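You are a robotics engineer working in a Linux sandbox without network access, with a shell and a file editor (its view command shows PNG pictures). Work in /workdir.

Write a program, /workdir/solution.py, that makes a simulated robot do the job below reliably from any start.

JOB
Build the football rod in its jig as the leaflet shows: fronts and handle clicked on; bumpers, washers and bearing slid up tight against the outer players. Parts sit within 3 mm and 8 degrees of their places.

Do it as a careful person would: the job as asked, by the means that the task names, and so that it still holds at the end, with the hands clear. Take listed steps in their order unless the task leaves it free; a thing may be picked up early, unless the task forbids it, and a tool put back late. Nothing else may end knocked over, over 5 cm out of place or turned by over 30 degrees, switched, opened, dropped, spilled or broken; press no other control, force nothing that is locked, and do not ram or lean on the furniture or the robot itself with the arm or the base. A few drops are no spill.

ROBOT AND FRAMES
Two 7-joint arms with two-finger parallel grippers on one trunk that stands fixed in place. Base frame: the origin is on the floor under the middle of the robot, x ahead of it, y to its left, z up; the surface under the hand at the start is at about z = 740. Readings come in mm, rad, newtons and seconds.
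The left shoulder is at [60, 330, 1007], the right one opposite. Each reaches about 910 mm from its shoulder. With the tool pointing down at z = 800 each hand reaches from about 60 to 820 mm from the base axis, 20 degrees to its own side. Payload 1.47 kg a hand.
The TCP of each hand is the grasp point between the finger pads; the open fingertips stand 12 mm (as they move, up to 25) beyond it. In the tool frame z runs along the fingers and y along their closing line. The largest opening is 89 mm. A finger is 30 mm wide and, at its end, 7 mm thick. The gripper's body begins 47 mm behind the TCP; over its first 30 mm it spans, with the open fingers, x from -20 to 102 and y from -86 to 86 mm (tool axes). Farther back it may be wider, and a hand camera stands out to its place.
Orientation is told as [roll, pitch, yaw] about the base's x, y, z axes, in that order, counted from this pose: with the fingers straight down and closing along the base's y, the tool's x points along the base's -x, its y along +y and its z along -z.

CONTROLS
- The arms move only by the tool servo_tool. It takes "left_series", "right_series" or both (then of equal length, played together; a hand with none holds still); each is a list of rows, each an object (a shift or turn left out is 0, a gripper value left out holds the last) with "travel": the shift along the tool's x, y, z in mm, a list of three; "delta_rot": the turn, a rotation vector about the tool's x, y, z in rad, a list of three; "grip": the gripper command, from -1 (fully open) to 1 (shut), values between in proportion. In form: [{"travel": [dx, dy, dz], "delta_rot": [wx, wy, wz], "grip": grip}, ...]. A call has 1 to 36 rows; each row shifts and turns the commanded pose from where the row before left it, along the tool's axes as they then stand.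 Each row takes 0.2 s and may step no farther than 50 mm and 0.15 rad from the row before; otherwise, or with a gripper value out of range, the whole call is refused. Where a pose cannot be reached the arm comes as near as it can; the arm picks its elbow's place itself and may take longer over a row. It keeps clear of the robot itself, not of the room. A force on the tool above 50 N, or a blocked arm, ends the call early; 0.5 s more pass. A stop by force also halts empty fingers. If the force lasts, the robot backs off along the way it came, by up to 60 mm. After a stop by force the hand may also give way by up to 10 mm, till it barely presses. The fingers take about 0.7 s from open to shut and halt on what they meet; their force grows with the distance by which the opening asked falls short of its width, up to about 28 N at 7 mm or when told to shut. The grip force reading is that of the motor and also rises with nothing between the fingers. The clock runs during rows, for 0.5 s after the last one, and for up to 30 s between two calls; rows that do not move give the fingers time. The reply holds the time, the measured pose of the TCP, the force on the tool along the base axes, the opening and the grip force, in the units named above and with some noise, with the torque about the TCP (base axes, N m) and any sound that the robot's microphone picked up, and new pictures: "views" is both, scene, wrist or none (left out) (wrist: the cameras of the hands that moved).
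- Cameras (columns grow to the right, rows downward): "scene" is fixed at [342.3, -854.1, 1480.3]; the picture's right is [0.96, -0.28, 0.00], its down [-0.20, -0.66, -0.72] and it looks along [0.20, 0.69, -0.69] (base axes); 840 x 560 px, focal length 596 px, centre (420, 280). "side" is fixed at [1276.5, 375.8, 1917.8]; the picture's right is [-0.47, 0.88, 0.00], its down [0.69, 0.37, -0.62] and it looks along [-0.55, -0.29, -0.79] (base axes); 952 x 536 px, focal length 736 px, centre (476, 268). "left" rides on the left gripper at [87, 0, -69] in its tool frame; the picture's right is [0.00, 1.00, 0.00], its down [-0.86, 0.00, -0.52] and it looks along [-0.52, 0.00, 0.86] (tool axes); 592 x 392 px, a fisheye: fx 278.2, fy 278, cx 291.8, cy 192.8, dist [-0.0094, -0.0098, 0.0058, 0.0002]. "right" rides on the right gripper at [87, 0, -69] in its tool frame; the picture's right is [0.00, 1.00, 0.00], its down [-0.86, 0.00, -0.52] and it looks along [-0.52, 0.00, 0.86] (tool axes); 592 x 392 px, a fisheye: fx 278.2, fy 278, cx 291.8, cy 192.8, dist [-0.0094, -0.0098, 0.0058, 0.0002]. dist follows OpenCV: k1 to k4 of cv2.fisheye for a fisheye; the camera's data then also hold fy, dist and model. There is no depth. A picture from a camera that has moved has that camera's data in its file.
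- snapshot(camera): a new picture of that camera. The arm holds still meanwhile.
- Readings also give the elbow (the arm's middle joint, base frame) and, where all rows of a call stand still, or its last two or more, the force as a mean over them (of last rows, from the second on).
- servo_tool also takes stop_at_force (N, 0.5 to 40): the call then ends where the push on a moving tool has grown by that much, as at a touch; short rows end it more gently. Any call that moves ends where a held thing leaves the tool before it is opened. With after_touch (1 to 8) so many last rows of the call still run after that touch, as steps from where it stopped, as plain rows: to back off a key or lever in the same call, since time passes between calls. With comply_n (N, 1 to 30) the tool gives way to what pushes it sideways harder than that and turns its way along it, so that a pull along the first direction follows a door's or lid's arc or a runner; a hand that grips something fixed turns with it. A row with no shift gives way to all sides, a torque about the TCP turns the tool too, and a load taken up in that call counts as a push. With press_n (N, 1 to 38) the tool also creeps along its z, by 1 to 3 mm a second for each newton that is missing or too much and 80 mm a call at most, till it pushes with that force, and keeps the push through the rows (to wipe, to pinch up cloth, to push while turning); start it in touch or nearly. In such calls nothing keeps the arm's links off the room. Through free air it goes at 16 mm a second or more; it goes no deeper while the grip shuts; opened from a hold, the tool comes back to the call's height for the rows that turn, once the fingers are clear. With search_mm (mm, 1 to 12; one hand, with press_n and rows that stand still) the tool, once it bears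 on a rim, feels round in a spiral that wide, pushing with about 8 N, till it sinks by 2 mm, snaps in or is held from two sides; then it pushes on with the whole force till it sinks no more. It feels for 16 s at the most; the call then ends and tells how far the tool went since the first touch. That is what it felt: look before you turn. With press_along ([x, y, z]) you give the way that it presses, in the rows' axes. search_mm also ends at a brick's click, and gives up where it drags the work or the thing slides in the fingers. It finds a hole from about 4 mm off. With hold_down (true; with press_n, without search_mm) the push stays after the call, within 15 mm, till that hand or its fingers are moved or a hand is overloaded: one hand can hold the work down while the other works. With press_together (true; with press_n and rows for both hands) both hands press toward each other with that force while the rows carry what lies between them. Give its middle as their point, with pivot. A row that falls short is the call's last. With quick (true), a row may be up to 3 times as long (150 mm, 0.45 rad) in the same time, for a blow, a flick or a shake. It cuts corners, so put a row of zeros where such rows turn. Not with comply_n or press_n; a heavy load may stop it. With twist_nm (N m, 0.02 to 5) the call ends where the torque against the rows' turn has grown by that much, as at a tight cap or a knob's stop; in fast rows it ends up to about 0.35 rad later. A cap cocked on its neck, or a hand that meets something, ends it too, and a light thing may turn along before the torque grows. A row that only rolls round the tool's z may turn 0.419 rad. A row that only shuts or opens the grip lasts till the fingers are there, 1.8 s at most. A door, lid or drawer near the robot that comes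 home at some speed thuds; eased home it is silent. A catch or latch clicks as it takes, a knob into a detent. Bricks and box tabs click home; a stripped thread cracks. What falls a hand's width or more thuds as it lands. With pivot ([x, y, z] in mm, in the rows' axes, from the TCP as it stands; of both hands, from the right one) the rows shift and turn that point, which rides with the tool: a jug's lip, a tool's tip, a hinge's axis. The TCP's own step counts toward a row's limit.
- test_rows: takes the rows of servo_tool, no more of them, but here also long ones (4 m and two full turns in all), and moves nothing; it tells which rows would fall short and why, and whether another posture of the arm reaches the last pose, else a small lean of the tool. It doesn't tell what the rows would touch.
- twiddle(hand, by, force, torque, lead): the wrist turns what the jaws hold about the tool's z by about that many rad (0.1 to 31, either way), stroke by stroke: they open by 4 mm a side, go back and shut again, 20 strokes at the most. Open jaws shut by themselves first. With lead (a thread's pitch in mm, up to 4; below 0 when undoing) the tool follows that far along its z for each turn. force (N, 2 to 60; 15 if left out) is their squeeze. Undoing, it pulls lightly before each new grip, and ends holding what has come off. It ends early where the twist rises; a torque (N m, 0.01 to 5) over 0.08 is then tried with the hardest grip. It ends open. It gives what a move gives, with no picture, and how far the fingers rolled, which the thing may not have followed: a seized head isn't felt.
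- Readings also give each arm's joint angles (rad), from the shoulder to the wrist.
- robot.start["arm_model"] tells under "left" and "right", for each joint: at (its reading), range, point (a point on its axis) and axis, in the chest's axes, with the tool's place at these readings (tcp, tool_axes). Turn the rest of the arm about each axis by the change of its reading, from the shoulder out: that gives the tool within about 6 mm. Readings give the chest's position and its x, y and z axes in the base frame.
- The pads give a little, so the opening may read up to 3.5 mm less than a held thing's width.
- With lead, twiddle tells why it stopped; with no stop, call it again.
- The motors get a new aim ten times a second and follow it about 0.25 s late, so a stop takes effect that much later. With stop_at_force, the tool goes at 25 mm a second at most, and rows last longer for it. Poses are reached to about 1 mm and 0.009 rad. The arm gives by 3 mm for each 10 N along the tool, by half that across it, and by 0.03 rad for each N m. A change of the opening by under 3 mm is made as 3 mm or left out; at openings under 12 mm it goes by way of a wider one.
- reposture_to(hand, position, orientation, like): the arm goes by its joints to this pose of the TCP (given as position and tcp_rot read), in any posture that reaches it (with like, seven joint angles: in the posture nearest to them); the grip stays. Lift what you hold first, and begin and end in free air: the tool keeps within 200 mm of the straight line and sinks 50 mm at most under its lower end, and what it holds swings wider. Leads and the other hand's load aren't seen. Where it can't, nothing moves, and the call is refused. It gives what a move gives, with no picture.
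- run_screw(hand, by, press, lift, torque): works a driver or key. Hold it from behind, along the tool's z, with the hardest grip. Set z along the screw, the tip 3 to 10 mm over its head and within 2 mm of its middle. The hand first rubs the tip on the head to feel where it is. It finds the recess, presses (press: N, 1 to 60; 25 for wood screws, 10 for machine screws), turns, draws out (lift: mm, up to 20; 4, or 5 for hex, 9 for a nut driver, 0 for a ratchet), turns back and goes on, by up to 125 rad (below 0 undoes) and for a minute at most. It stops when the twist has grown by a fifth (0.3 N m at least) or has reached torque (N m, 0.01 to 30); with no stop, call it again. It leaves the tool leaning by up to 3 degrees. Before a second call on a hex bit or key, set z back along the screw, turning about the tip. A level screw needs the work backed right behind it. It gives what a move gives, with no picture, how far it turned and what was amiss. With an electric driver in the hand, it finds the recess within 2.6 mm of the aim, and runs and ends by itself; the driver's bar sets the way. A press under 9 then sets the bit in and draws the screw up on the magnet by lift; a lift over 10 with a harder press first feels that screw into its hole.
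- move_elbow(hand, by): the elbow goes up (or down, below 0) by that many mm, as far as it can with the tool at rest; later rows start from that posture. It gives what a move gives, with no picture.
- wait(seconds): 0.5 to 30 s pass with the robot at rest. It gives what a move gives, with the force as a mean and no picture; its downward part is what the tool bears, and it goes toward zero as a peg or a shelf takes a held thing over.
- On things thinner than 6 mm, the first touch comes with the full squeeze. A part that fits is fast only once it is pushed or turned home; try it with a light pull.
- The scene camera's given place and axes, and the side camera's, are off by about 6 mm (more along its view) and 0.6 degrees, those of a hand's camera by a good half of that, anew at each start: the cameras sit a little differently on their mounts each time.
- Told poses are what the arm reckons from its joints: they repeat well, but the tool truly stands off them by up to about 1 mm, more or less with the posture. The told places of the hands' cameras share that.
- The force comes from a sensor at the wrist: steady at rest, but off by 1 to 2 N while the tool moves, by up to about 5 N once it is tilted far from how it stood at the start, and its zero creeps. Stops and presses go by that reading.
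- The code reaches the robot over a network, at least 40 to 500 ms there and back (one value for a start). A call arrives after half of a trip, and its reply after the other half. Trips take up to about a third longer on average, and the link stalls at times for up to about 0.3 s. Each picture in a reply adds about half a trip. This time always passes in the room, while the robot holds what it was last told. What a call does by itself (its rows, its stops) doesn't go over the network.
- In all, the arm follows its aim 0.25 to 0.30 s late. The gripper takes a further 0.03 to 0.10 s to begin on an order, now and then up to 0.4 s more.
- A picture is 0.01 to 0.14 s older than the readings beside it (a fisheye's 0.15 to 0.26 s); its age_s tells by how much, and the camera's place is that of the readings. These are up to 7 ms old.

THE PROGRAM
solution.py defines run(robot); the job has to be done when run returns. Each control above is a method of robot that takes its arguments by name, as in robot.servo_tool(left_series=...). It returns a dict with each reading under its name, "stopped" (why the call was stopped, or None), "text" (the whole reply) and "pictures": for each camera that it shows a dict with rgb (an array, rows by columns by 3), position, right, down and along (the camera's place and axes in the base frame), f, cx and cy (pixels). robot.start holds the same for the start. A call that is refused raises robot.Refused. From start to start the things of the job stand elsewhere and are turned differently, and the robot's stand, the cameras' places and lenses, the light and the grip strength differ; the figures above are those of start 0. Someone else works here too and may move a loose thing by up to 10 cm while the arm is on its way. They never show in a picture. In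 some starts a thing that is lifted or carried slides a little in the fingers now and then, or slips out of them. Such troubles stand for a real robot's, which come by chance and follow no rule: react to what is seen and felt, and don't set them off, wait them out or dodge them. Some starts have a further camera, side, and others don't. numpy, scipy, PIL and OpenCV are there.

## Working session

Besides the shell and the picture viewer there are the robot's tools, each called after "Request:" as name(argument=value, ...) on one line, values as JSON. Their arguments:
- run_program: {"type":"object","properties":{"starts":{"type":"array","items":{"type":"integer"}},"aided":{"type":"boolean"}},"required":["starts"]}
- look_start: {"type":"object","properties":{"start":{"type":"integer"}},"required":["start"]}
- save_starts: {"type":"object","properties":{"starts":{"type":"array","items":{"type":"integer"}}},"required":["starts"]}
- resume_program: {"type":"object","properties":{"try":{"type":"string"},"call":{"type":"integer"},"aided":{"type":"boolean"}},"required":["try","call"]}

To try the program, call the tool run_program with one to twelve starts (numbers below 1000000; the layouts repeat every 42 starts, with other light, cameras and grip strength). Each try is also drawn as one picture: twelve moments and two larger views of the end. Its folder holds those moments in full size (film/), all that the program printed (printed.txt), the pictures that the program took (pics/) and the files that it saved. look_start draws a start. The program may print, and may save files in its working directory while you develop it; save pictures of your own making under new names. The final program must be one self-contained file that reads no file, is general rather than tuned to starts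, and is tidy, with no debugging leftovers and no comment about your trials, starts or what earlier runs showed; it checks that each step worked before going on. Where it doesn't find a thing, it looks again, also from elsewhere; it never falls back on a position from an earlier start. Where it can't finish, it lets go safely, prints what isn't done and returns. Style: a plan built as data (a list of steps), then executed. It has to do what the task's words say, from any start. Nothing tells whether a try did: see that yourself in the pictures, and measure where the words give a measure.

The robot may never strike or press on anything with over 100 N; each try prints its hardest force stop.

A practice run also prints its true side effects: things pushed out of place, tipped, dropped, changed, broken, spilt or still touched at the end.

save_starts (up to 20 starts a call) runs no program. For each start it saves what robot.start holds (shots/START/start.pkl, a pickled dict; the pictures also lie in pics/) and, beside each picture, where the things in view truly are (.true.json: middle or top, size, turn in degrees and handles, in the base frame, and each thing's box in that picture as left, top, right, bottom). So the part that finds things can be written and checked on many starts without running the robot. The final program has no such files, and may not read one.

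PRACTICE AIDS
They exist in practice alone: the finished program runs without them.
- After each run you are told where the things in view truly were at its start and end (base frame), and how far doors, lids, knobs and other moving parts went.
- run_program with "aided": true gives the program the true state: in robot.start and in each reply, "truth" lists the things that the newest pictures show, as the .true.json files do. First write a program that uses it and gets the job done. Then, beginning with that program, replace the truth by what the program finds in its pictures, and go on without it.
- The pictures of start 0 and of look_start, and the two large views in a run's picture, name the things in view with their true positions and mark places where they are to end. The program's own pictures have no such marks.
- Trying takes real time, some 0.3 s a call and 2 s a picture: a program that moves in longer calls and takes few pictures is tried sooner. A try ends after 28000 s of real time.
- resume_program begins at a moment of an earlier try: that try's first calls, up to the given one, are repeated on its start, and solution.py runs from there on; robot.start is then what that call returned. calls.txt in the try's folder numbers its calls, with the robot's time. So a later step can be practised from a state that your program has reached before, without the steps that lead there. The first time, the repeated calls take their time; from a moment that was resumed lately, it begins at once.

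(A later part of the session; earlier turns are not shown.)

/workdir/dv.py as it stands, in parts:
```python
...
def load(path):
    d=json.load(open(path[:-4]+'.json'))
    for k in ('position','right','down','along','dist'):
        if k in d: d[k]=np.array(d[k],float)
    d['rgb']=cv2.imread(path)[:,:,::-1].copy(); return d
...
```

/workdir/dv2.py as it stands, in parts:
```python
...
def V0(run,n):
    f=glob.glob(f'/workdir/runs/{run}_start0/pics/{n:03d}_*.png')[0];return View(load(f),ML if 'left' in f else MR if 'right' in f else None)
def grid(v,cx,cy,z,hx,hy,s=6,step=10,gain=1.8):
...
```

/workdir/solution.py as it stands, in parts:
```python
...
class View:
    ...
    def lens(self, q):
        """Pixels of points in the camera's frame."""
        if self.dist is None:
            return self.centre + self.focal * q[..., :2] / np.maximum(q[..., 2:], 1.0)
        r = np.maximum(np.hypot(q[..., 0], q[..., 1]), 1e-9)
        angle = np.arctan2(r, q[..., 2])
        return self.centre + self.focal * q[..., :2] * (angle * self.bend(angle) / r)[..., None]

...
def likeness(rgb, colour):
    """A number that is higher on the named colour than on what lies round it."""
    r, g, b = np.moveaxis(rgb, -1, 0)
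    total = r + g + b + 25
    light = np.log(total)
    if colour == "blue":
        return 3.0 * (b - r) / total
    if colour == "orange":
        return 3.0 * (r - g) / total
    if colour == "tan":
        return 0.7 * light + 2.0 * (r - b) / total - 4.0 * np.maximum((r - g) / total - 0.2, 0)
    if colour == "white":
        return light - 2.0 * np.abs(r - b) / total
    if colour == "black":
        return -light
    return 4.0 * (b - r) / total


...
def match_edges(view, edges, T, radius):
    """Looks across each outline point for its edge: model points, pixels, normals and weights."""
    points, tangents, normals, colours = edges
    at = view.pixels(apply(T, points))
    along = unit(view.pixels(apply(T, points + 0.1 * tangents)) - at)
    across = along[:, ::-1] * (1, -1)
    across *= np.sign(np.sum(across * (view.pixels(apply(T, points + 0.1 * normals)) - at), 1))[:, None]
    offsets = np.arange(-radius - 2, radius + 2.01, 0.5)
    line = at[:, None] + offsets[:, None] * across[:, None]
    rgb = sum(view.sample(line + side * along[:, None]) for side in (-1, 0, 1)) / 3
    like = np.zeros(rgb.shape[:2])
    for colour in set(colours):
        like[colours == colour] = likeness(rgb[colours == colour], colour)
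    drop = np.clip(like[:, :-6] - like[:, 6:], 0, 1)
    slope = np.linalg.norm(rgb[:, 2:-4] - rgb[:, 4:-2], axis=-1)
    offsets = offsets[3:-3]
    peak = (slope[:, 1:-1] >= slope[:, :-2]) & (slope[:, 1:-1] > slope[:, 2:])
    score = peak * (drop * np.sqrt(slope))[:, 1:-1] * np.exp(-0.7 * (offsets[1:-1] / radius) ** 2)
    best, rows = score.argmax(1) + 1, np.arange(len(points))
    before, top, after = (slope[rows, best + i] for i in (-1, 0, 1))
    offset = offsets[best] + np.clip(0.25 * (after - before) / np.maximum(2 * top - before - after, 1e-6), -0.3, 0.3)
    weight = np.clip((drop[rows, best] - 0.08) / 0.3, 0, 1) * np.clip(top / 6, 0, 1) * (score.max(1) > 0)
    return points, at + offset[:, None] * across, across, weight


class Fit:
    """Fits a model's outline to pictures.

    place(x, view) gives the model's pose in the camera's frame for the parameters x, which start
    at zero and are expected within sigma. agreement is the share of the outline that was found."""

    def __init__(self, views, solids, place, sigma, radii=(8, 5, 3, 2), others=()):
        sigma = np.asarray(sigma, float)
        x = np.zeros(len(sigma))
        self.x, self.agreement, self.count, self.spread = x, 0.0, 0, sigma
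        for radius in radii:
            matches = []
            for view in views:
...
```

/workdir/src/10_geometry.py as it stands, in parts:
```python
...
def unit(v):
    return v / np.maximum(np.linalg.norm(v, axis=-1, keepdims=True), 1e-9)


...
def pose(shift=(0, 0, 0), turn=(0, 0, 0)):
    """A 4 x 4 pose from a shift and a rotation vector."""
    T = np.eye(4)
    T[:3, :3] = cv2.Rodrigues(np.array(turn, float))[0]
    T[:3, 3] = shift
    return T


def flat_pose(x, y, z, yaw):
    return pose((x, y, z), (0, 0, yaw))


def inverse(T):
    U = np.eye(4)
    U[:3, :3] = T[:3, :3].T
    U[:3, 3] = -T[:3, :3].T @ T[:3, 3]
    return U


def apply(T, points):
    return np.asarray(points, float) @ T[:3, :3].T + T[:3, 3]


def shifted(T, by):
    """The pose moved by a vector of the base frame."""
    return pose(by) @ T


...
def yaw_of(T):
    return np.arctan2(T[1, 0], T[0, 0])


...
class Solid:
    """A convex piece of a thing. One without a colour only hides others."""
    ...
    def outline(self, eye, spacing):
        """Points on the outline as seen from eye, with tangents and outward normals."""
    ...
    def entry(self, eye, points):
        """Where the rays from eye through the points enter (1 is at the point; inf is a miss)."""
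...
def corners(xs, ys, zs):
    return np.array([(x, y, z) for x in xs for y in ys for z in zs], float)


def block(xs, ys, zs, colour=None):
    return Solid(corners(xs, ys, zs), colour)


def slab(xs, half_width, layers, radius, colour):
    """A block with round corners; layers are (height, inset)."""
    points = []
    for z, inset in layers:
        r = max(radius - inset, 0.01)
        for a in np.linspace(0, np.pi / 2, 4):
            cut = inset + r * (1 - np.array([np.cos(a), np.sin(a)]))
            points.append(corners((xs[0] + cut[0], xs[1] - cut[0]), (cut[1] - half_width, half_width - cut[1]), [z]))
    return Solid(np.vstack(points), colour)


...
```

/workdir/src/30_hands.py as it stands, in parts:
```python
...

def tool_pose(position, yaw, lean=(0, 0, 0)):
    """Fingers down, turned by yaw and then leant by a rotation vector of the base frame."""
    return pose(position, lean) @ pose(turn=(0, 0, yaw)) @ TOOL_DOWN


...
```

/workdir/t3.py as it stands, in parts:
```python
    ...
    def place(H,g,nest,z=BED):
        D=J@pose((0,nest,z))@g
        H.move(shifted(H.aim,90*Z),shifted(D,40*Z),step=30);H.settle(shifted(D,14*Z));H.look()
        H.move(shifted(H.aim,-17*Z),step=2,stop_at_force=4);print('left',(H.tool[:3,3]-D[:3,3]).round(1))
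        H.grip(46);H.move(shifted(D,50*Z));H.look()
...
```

View /workdir/tmp/a.png

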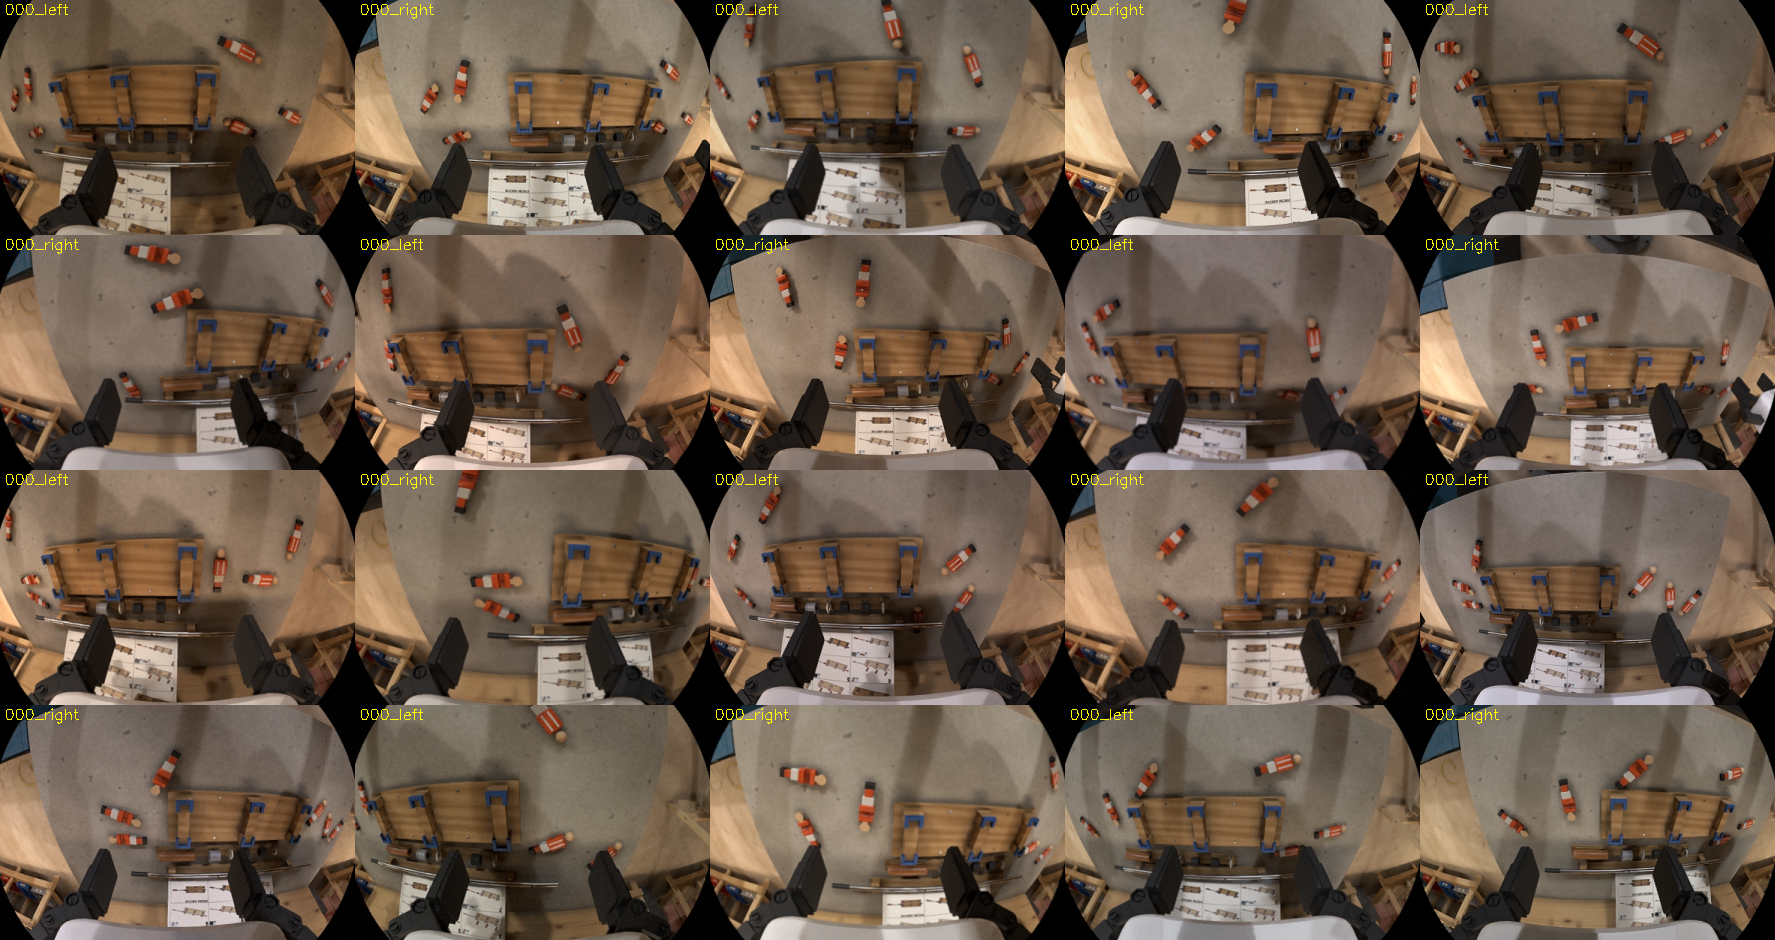

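```bash
cd /workdir; python - <<'EOF'
s=open('src/10_geometry.py').read()
i=s.index('def slab(')
s=s[:i]+'''def pillow(xs, half_width, zs, radius, colour):
    """A block with rounded edges and corners."""
    angles = np.linspace(0, np.pi / 2, 4)
    cuts = [radius * (1 - np.array([np.cos(a) * np.cos(b), np.sin(a) * np.cos(b), np.sin(b)])) for a in angles for b in angles]
    return Solid(np.vstack([corners((xs[0] + x, xs[1] - x), (y - half_width, half_width - y), (zs[0] + z, zs[1] - z))
                            for x, y, z in cuts]), colour)


def lathe(profile, colour=None, sides=32):
    """A round piece about the y axis; the profile is (y, radius)."""
    a = np.arange(sides) * 2 * np.pi / sides
    return Solid(np.vstack([np.c_[r * np.cos(a), np.full(sides, y), r * np.sin(a)] for y, r in profile]), colour)


def box(xs, ys, zs):
    """A box as a matrix of half edges and middle, so that a pose can be multiplied onto it."""
    spans = np.array([xs, ys, zs], float)
    B = np.diag([*np.abs(np.diff(spans)[:, 0]) / 2, 1.0])
    B[:3, 3] = spans.mean(1)
    return B


def box_corners(boxes):
    return np.vstack([apply(B, corners((-1, 1), (-1, 1), (-1, 1))) for B in boxes])


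def clearance(boxes, others, far=40.0):
    """The smallest gap between two sets of boxes (below 0 where they overlap), up to far."""
    apart = boxes[:, None, :3, 3] - others[None, :, :3, 3]
    spans = np.abs(boxes[:, None, :3, :3]).sum(-1) + np.abs(others[None, :, :3, :3]).sum(-1)
    i, j = np.nonzero(np.all(np.abs(apart) < spans + far, axis=-1))
    if not len(i):
        return far
    a, b = boxes[i, :3, :3].swapaxes(1, 2), others[j, :3, :3].swapaxes(1, 2)
    axes = unit(np.concatenate([a, b, np.cross(a[:, :, None], b[:, None]).reshape(-1, 9, 3)], axis=1))
    gaps = np.abs(axes @ apart[i, j, :, None])[..., 0] - np.abs(axes @ np.concatenate([a, b], 1).swapaxes(1, 2)).sum(-1)
    return min(far, np.where(np.abs(axes).sum(-1) > 0.5, gaps, -np.inf).max(1).min())
'''
open('src/10_geometry.py','w').write(s)
EOF
cat > src/15_things.py <<'EOF'


# ---------------------------------------------------------------- the things of the job (mm)
# The jig's frame lies on the table under the middle nest: x toward the heads, y to the rod's short end.
# A player's frame lies under its middle, x toward the head. Round things have their axis along y.

TABLE = 740.0
PLATE = 12.0
BED = 42.0
RIM = 50.7
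NESTS = (185.0, 0.0, -185.0)
HALF = 14.0
TORSO = 17.0
GROOVE = 13.6
ROD_RADIUS = 8.0
ROD_END = 370.0
ROD_SHIFT = -110.5
ROD_ON_REST = 32.0
SLEEVE = 60.0
RACK_FLOOR = 8.0


class Kind:
    """What a thing looks like (solids) and what room it takes (boxes)."""

    def __init__(self, name, solids, boxes, radius=None, half_length=None):
        self.name, self.solids, self.boxes = name, solids, np.array(boxes)
        self.radius, self.half_length = radius, half_length


def jig_kind():
    solids = [block((-78, 78), (-224, 224), (0, PLATE))]
    boxes = [box((-78, 78), (-224, 224), (0, PLATE))]
    for y in NESTS:
        for end, start in ((1, 38.3), (-1, 42.3)):
            walls = [((end * start, end * 68.7), (y + side * 11.8, y + side * 19.8), (BED, RIM)) for side in (-1, 1)]
            walls.append(((end * 60.6, end * 68.7), (y - 13, y + 13), (BED, RIM)))
            post = ((end * start, end * 68.7), (y - 19.8, y + 19.8), (0, BED))
            solids += [block(*wall, "blue") for wall in walls] + [block(*post)]
            boxes += [box(*piece) for piece in walls + [post]]
        solids.append(block((-43, 39), (y - 14, y + 14), (0, BED)))
        boxes.append(box((-43, 39), (y - 14, y + 14), (0, BED)))
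    return Kind("jig", solids, boxes)


def player_kind(name):
    """A back lies with its parting face up, a front with it down."""
    def height(h):
        return h if name == "front" else HALF - h

    pieces = [((-60, -46.3), 10.9, 13.8, 1.8, "black"), ((-49, -26), 9.0, 7.8, 1.5, "orange"),
              ((-29, -8), 13.2, 12.0, 2.8, "white"), ((-9.4, 34), TORSO, HALF, 4.2, "orange")]
    solids = [pillow(xs, half, sorted((height(0), height(h))), r, colour) for xs, half, h, r, colour in pieces]
    boxes = [box(xs, (-half, half), (height(0), height(h))) for xs, half, h, _, _ in pieces]
    solids.append(Solid(np.array([(48.4 + 11.6 * np.cos(a) * np.cos(b), 11.6 * np.sin(a) * np.cos(b), height(13 * np.sin(b)))
                                  for a in np.arange(24) * np.pi / 12 for b in np.linspace(0, np.pi / 2, 6)]), "tan"))
    solids.append(block((33, 39), (-6, 6), (height(0), height(3)), None if name == "front" else "tan"))
    boxes.append(box((34, 60), (-11.6, 11.6), (height(0), height(13))))
    if name == "front":
        solids += [block((-5.4, 30), (side * 5.3, side * 9.8), (HALF - 1, HALF + 0.1), "white") for side in (-1, 1)]
    return Kind(name, solids, boxes)


def round_kind(name, profiles, colour, bore_colour, open_ends=(-1, 1)):
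    half = max(y for profile in profiles for y, _ in profile)
    radius = max(r for profile in profiles for _, r in profile)
    solids = [lathe(profile, colour) for profile in profiles]
    solids += [lathe([(end * (half - 1), 8.7), (end * (half + 0.1), 8.7)], bore_colour) for end in open_ends]
    return Kind(name, solids, [box((-radius, radius), (-half, half), (-radius, radius))], radius, half)


def spool(half, flange, radius, waist, chamfer):
    return [[(end * (half - flange), radius), (end * (half - chamfer), radius), (end * half, radius - chamfer)]
            for end in (-1, 1)] + [[(1 - half, waist), (half - 1, waist)]]


JIG = jig_kind()
BACK, FRONT = player_kind("back"), player_kind("front")
BUMPER = round_kind("bumper", spool(12.5, 8, 15, 14, 1.2), "black", None)
WASHER = round_kind("washer", [[(-2, 16), (2, 16)]], "white", "any")
BEARING = round_kind("bearing", spool(16.5, 4, 19, 17, 0.5), "grey", "black")
HANDLE = round_kind("handle", [[(55, 13.5), (53, 15.6), (50, 16), (44, 15)],
                               [(46, 14.8), (0, 16), (-40, 15.8), (-47, 14), (-52, 10), (-55, 4)]], "brown", "black", (1,))
ROD = Kind("rod", [lathe([(SLEEVE - ROD_END, ROD_RADIUS), (ROD_END - 2, ROD_RADIUS), (ROD_END, 6)], "any", 24),
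                   lathe([(-ROD_END, 6), (2 - ROD_END, ROD_RADIUS), (SLEEVE - ROD_END, ROD_RADIUS)], "black", 24)],
           [box((-8, 8), (-ROD_END, ROD_END), (-8, 8))], ROD_RADIUS, ROD_END)
REST = Kind("rest", [block((-20, 20), (-250, 250), (0, 8), "wood")],
            [box((-20, 20), (-250, 250), (0, 8)), *(box((-20, 20), (y - 12, y + 12), (0, 33)) for y in (-230, 230))])
RACK = Kind("rack", [block((-20, 20), (-210, 210), (0, RACK_FLOOR), "wood")],
            [box((-20, 20), (-210, 210), (0, 13)), *(box((-20, 20), (y - 7, y + 7), (0, 18)) for y in (190, 25))])
LEAFLET = Kind("leaflet", [], [pose((36, 0, 0), (0, 0.66, 0)) @ box((0, 60), (-240, 240), (0, 340))])
RACK_ORDER = ((WASHER, 190.0), (BUMPER, 140.0), (BUMPER, 75.0), (WASHER, 25.0), (BEARING, -30.0), (HANDLE, -145.0))
EOF
cat > src/20_vision.py <<'EOF'


# ---------------------------------------------------------------- pictures

def white_balance(picture):
    """The colour of the picture's nearly neutral parts, which are mostly the table."""
    rgb = np.asarray(picture["rgb"], np.float32)[::4, ::4].reshape(-1, 3)
    neutral = rgb[(rgb.min(1) > 15) & (rgb.max(1) < 245) & (rgb[:, 0] < 1.6 * rgb[:, 2]) & (rgb[:, 0] > 0.8 * rgb[:, 2])]
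    return np.median(neutral / neutral.mean(1, keepdims=True), axis=0) if len(neutral) else np.ones(3, np.float32)


class View:
    """A picture with its lens, the pose of its camera and the boxes of the robot that hide parts of it."""

    def __init__(self, picture, balance, mount=np.eye(4), blockers=()):
        self.rgb = cv2.GaussianBlur(np.asarray(picture["rgb"], np.float32) / balance, (0, 0), 0.7)
        self.focal = np.array([picture["f"], picture.get("fy", picture["f"])])
        self.centre = np.array([picture["cx"], picture["cy"]])
        self.dist = picture["dist"] if picture.get("model") == "fisheye" else None
        turn = Rotation.from_matrix(np.c_[picture["right"], picture["down"], picture["along"]])
        self.told = pose(picture["position"], turn.as_rotvec())
        self.pose = self.told @ mount
        self.blockers = list(blockers)

    @property
    def eye(self):
        return self.pose[:3, 3]

    def lens(self, q):
        """Pixels of points in the camera's frame."""
        if self.dist is None:
            return self.centre + self.focal * q[..., :2] / np.maximum(q[..., 2:], 1.0)
        r = np.maximum(np.hypot(q[..., 0], q[..., 1]), 1e-9)
        angle = np.arctan2(r, q[..., 2])
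        bend = 1 + sum(k * angle ** (2 * i + 2) for i, k in enumerate(self.dist))
        return self.centre + self.focal * q[..., :2] * (angle * bend / r)[..., None]

    def pixels(self, points):
        return self.lens(apply(inverse(self.pose), points))

    def shows(self, pixels, margin=2):
        size = np.array(self.rgb.shape[1::-1])
        inside = np.all((pixels > margin) & (pixels < size - 1 - margin), axis=-1)
        if self.dist is not None:
            inside &= np.linalg.norm((pixels - self.centre) / self.focal, axis=-1) < 1.03 - margin / self.focal[0]
        return inside

    def sample(self, pixels):
        grid = np.asarray(pixels, np.float32).reshape(len(pixels), -1, 2)
        colours = cv2.remap(self.rgb, grid, None, cv2.INTER_CUBIC, borderMode=cv2.BORDER_REPLICATE)
        return np.maximum(colours, 0).reshape(np.shape(pixels)[:-1] + (3,))

    def hidden(self, points, others=()):
        """Which points of the base frame lie behind the robot's boxes or the other boxes."""
        boxes = np.array([*self.blockers, *others]).reshape(-1, 4, 4)
        back = np.linalg.inv(boxes)
        eye = (back[:, :3, :3] @ self.eye + back[:, :3, 3])[:, None]
        rate = (points - self.eye) @ back[:, :3, :3].swapaxes(1, 2) + 1e-12
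        near, far = (-np.sign(rate) - eye) / rate, (np.sign(rate) - eye) / rate
        return np.any((near.max(-1) < np.minimum(far.min(-1), 1)) & (near.max(-1) > 0), axis=0)


def likeness(rgb, colour):
    """A number that is higher on the named colour than on what lies round it."""
    r, g, b = np.moveaxis(rgb, -1, 0)
    total = r + g + b + 25
    light, red, yellow = np.log(total), (r - g) / total, (g - b) / total
    warmth = red + yellow
    return {"blue": lambda: -3 * warmth,
            "orange": lambda: 3 * red,
            "tan": lambda: 0.4 * light - 5 * np.abs(warmth - 0.12),
            "wood": lambda: -4 * np.abs(warmth - 0.17),
            "brown": lambda: -9 * np.hypot(red - 0.115, yellow - 0.07),
            "grey": lambda: -9 * np.abs(warmth + 0.05),
            "white": lambda: light - 3 * np.abs(warmth),
            "black": lambda: -light - 2 * np.abs(warmth),
            "any": lambda: light + 2 * warmth}[colour]()


def contrast(inside, outside, colour):
    drop = likeness(inside, colour) - likeness(outside, colour)
    return np.abs(drop) if colour == "any" else drop


def model_edges(view, solids, T, others=(), spacing=3.0):
    """Visible outline points of a model at pose T, in the model's frame, with tangents, normals and colours."""
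    eye = apply(inverse(T), view.eye)
    found = []
    for solid in solids:
        if solid.colour:
            per_pixel = np.linalg.norm(np.clip(eye, solid.points.min(0), solid.points.max(0)) - eye) / view.focal[0]
            points, tangents, normals = solid.outline(eye, spacing * per_pixel)
            found.append((points, tangents, normals, np.full(len(points), solid.colour, object)))
    points, tangents, normals, colours = (np.concatenate(part) for part in zip(*found))
    keep = view.shows(view.pixels(apply(T, points)), 4)
    points, tangents, normals, colours = points[keep], tangents[keep], normals[keep], colours[keep]
    reach = np.linalg.norm(points - eye, axis=1)
    probes = points + np.array([-1.5, -0.3, 0.3, 2.0])[:, None, None] * normals * (reach / view.focal[0])[:, None]
    entries = np.array([solid.entry(eye, probes.reshape(-1, 3)) for solid in solids]).reshape(len(solids), 4, -1)
    depth = (entries.min(0) - 1) * reach
    same = np.isfinite(depth) & (np.array([solid.colour for solid in solids], object)[entries.argmin(0)] == colours)
    keep = same[:2].all(0) & (~same[2:] & (depth[2:] > -3)).all(0)
    keep &= ~view.hidden(apply(T, probes[::3].reshape(-1, 3)), others).reshape(2, -1).any(0)
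    return points[keep], tangents[keep], normals[keep], colours[keep]


def match_edges(view, edges, T, radius):
    """Looks across each outline point for its edge: model points, pixels, normals and weights."""
    points, tangents, normals, colours = edges
    at = view.pixels(apply(T, points))
    along = unit(view.pixels(apply(T, points + 0.1 * tangents)) - at)
    across = along[:, ::-1] * (1, -1)
    across *= np.sign(np.sum(across * (view.pixels(apply(T, points + 0.1 * normals)) - at), 1))[:, None]
    offsets = np.arange(-radius - 2, radius + 2.01, 0.5)
    line = at[:, None] + offsets[:, None] * across[:, None]
    rgb = sum(view.sample(line + side * along[:, None]) for side in (-1, 0, 1)) / 3
    drop = np.zeros((len(points), len(offsets) - 6))
    for colour in set(colours):
        drop[colours == colour] = np.clip(contrast(rgb[colours == colour, :-6], rgb[colours == colour, 6:], colour), 0, 1)
    slope = np.linalg.norm(rgb[:, 2:-4] - rgb[:, 4:-2], axis=-1)
    offsets = offsets[3:-3]
    peak = (slope[:, 1:-1] >= slope[:, :-2]) & (slope[:, 1:-1] > slope[:, 2:])
    score = peak * (drop * np.sqrt(slope))[:, 1:-1] * np.exp(-0.7 * (offsets[1:-1] / radius) ** 2)
    best, rows = score.argmax(1) + 1, np.arange(len(points))
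    before, top, after = (slope[rows, best + i] for i in (-1, 0, 1))
    offset = offsets[best] + np.clip(0.25 * (after - before) / np.maximum(2 * top - before - after, 1e-6), -0.3, 0.3)
    weight = np.clip((drop[rows, best] - 0.06) / 0.3, 0, 1) * np.clip(top / 5, 0, 1) * (score.max(1) > 0)
    return points, at + offset[:, None] * across, across, weight


class Fit:
    """Fits a model's outline to pictures.

    place(x, view) gives the model's pose in the camera's frame for the parameters x, which start
    at zero and are expected within sigma. agreement is the share of the outline that was found."""

    def __init__(self, views, solids, place, sigma, radii=(8, 5, 3, 2), others=()):
        sigma = np.asarray(sigma, float)
        x = np.zeros(len(sigma))
        self.x, self.agreement, self.count = x, 0.0, 0
        for radius in radii:
            matches = []
            for view in views:
                T = view.pose @ place(x, view)
                edges = model_edges(view, solids, T, others)
                if len(edges[0]):
                    matches.append((view, *match_edges(view, edges, T, radius)))
            if not matches:
                return
            weight = np.concatenate([match[4] for match in matches])

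            def misses(x):
                return np.concatenate([np.sum((view.lens(apply(place(x, view), points)) - pixels) * across, 1)
                                       for view, points, pixels, across, _ in matches])

            miss = misses(x)
            slopes = np.array([(misses(x + 1e-3 * s) - miss) * 1e3 for s in np.diag(sigma)]).T
            for scale in radius * np.array([0.6, 0.4, 0.25, 0.25]):
                w = 0.5 * weight / (1 + (miss / scale) ** 2) ** 2
                normal = slopes.T @ (w[:, None] * slopes) + np.eye(len(x))
                x = x - sigma * np.linalg.solve(normal, slopes.T @ (w * miss) + x / sigma)
                miss = misses(x)
        self.matches, self.miss = matches, miss
        self.x, self.count = x, len(weight)
        self.agreement = float(np.sum((weight > 0.2) & (np.abs(miss) < 1.2)) / max(len(weight), 25))


def fit_pose(views, solids, T, sigma, radii=(8, 5, 3, 2), others=(), frame=None):
    """Fits a model near the pose T. sigma holds shifts and turns along the axes of frame (or of the base)."""
    middle = pose(T[:3, 3])
    if frame is not None:
        middle[:3, :3] = frame[:3, :3]
    local = inverse(middle) @ T
    fit = Fit(views, solids, lambda x, view: inverse(view.pose) @ middle @ pose(x[:3], x[3:]) @ local,
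              np.maximum(sigma, 1e-6), radii, others)
    fit.pose = middle @ pose(fit.x[:3], fit.x[3:]) @ local
    return fit


class Scan:
    """Searches a picture for a model's outline on a map of the level at the given height."""

    PITCH, CELL, WAYS = 1.5, 48, 16

    def __init__(self, view, middle, reach, height, size):
        self.view, self.height, self.maps = view, height, {}
        self.border = int(1.3 * size / self.PITCH) + 30
        self.cells = np.ceil(2 * np.array(reach) / self.PITCH / self.CELL).astype(int)
        shape = self.cells * self.CELL + 2 * self.border
        self.origin = np.array(middle[:2]) - shape * self.PITCH / 2
        grid = np.moveaxis(np.indices(shape), 0, -1) * self.PITCH + self.origin
        pixels = view.pixels(np.dstack([grid, np.full(shape, height)]))
        self.rgb, self.seen = cv2.GaussianBlur(view.sample(pixels), (0, 0), 0.6), view.shows(pixels)

    def edge_map(self, colour, way):
        if (colour, way) not in self.maps:
            step = 1.6 * np.array([np.sin(2 * np.pi * way / self.WAYS), np.cos(2 * np.pi * way / self.WAYS)])
            outside, inside = (cv2.warpAffine(self.rgb, np.c_[np.eye(2), s], self.rgb.shape[1::-1]) for s in (-step, step))
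            strength = np.clip((contrast(inside, outside, colour) - 0.05) / 0.25, 0, 1).astype(np.float32) * self.seen
            self.maps[colour, way] = cv2.GaussianBlur(cv2.dilate(strength, np.ones((2, 2))), (0, 0), 0.8).astype(np.float16)
        return self.maps[colour, way]

    def on_map(self, points):
        eye = self.view.eye
        level = eye + (points - eye) * ((self.height - eye[2]) / (points[:, 2] - eye[2]))[:, None]
        return (level[:, :2] - self.origin) / self.PITCH

    def run(self, solids, stances, others=(), colour=None):
        """The best (score, pose) of each cell. Stances are poses over the origin; cells without the colour are left out."""
        found, half = [], self.CELL // 2
        for cell in np.ndindex(*self.cells):
            i, j = self.border + half + self.CELL * np.array(cell)
            window = np.s_[i - half - 6:i + half + 6, j - half - 6:j + half + 6]
            if not self.seen[window].any() or (colour and np.sum(likeness(self.rgb[window], colour) > 0.5) < 25):
                continue
            results = [self.try_stance(solids, shifted(T, (*(self.origin + self.PITCH * np.array([i, j])), 0)), others)
                       for T in stances]
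            found.append(max(results, key=lambda result: result[0]))
        return sorted(found, key=lambda result: -result[0])

    def try_stance(self, solids, T, others):
        points, tangents, normals, colours = model_edges(self.view, solids, T, others, 5.0)
        at = self.on_map(apply(T, points))
        across = (self.on_map(apply(T, points + tangents)) - at)[:, ::-1] * (1, -1)
        across *= np.sign(np.sum(across * (self.on_map(apply(T, points + normals)) - at), 1))[:, None]
        ways = np.round(np.arctan2(across[:, 1], across[:, 0]) * self.WAYS / (2 * np.pi)).astype(int) % self.WAYS
        total = np.zeros((self.CELL, self.CELL), np.float32)
        for (i, j), colour, way in zip(np.round(at).astype(int) - self.CELL // 2, colours, ways):
            window = self.edge_map(colour, way)[max(i, 0):i + self.CELL, max(j, 0):j + self.CELL]
            if window.shape == total.shape:
                total += window
        best = np.array(np.unravel_index(total.argmax(), total.shape)) - self.CELL // 2
        return total.max() / (len(points) + 5), shifted(T, (*(self.PITCH * best), 0))
EOF
cat > m10.py <<'EOF'
from dv2 import *
import time,sys
def sv(i,c):
    p=load(f'/workdir/shots/{i}/pics/000_{c}.png');return View(p,white_balance(p))
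if __name__=='__main__':
  JJ={}
  for i in range(20):
    out=[]
    for c in ('left','right'):
        v=sv(i,c);t=time.time()
        r=Scan(v,(570,30),(110,180),TABLE+RIM,215).run(JIG.solids,[flat_pose(0,0,TABLE,a) for a in np.arange(-.15,.16,.025)])
        f=fit_pose([v],JIG.solids,r[0][1],[5,5,0,0,0,.03])
        out.append(f'{r[0][0]:.2f} {r[1][0]:.2f} {f.pose[:2,3].round(1)} {np.degrees(yaw_of(f.pose)):.1f} {f.agreement:.2f} {time.time()-t:.1f}s')
    JJ[i]=f.pose;print(i,*out,sep=' | ')
  pickle.dump(JJ,open('tmp/jigs.pkl','wb'))
EOF
sed -i 's/return View(load(f),ML if/p=load(f);return View(p,white_balance(load(f"\/workdir\/shots\/0\/pics\/000_{f.split("_")[-1]}")),ML if/; s/else None)$/else np.eye(4))/' dv2.py; python --version; tail -14 dv2.py | head -4; time python m10.py
```

```text
Python 3.13.15
ML,MR=np.load('/workdir/tmp/M0l.npy'),np.load('/workdir/tmp/M0r.npy')
def V0(run,n):
    f=glob.glob(f'/workdir/runs/{run}_start0/pics/{n:03d}_*.png')[0];p=load(f);return View(p,white_balance(load(f"/workdir/shots/0/pics/000_{f.split("_")[-1]}")),ML if 'left' in f else MR if 'right' in f else np.eye(4))
def grid(v,cx,cy,z,hx,hy,s=6,step=10,gain=1.8):
0 | 0.96 0.79 [531.  -11.6] 0.1 0.95 2.0s | 0.93 0.73 [526.5 -14.1] 0.2 0.86 1.7s
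1 | 0.95 0.67 [533.1 -14.9] 0.3 0.83 1.9s | 0.96 0.73 [528.3 -16.1] 0.2 1.00 2.0s
2 | 0.95 0.72 [530.   82.9] -0.0 0.95 1.8s | 0.95 0.65 [524.4  84. ] 0.2 0.98 1.8s
3 | 0.83 0.70 [531.4  89.4] 0.5 0.47 1.8s | 0.91 0.63 [531.2  84.5] 0.1 0.63 1.7s
4 | 0.89 0.64 [581.3 -64.8] 0.2 0.92 1.9s | 0.92 0.71 [582.6 -69.6] -0.1 0.78 1.6s
5 | 0.94 0.67 [531.4 -15.2] -0.1 0.99 1.8s | 0.87 0.72 [527.3 -15.6] 0.1 0.58 1.7s
6 | 0.86 0.67 [586.3  38.6] 0.3 0.84 1.8s | 0.82 0.57 [580.   36.4] 0.5 0.75 1.7s
7 | 0.86 0.75 [582.  -11.7] 0.3 0.86 1.8s | 0.93 0.68 [586.4 -19.4] -0.1 0.94 1.6s
8 | 0.91 0.91 [530.1  86.3] -0.0 0.94 1.7s | 0.94 0.69 [528.5  83.3] 0.7 0.94 1.7s
9 | 0.91 0.81 [579.3  87. ] -0.2 0.83 1.9s | 0.90 0.63 [585.4  87.1] 0.2 0.86 2.0s
10 | 0.95 0.66 [530.1 -16.9] -0.2 0.94 1.8s | 0.94 0.90 [532.5 -18.1] 0.1 0.88 1.6s
11 | 0.96 0.68 [525.9  30. ] -0.1 0.98 1.9s | 0.94 0.67 [536.5  37.1] -0.0 0.93 1.9s
12 | 0.94 0.91 [580. 138.] -0.0 0.96 1.9s | 0.92 0.91 [580.7 135.9] -0.2 0.96 1.9s
13 | 0.92 0.72 [577.3  83.8] -0.1 0.95 1.7s | 0.91 0.71 [583.3  81.3] -0.3 0.77 1.9s
14 | 0.93 0.72 [531.7  86.7] -0.0 0.72 1.8s | 0.95 0.66 [523.7  83.7] -0.1 0.99 1.9s
15 | 0.93 0.85 [580.5  82.4] 0.2 0.88 1.9s | 0.87 0.64 [578.1  81.1] -0.4 0.73 2.0s
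16 | 0.93 0.72 [582.1  36.1] 0.0 0.91 1.8s | 0.87 0.62 [582.6  31.9] -0.1 0.74 1.9s
17 | 0.90 0.70 [529.3 -15.7] -0.2 0.74 2.0s | 0.92 0.70 [525.  -18.5] -0.2 0.64 1.7s
18 | 0.91 0.70 [577.1  83. ] 0.3 0.77 1.9s | 0.86 0.79 [573.7  84.4] 0.1 0.63 1.8s
19 | 0.94 0.72 [578.  -20.9] -0.3 0.97 2.0s | 0.94 0.80 [583.1 -19.1] -0.0 0.90 1.8s
real	1m14.179s
user	1m14.306s
sys	0m0.968s
```

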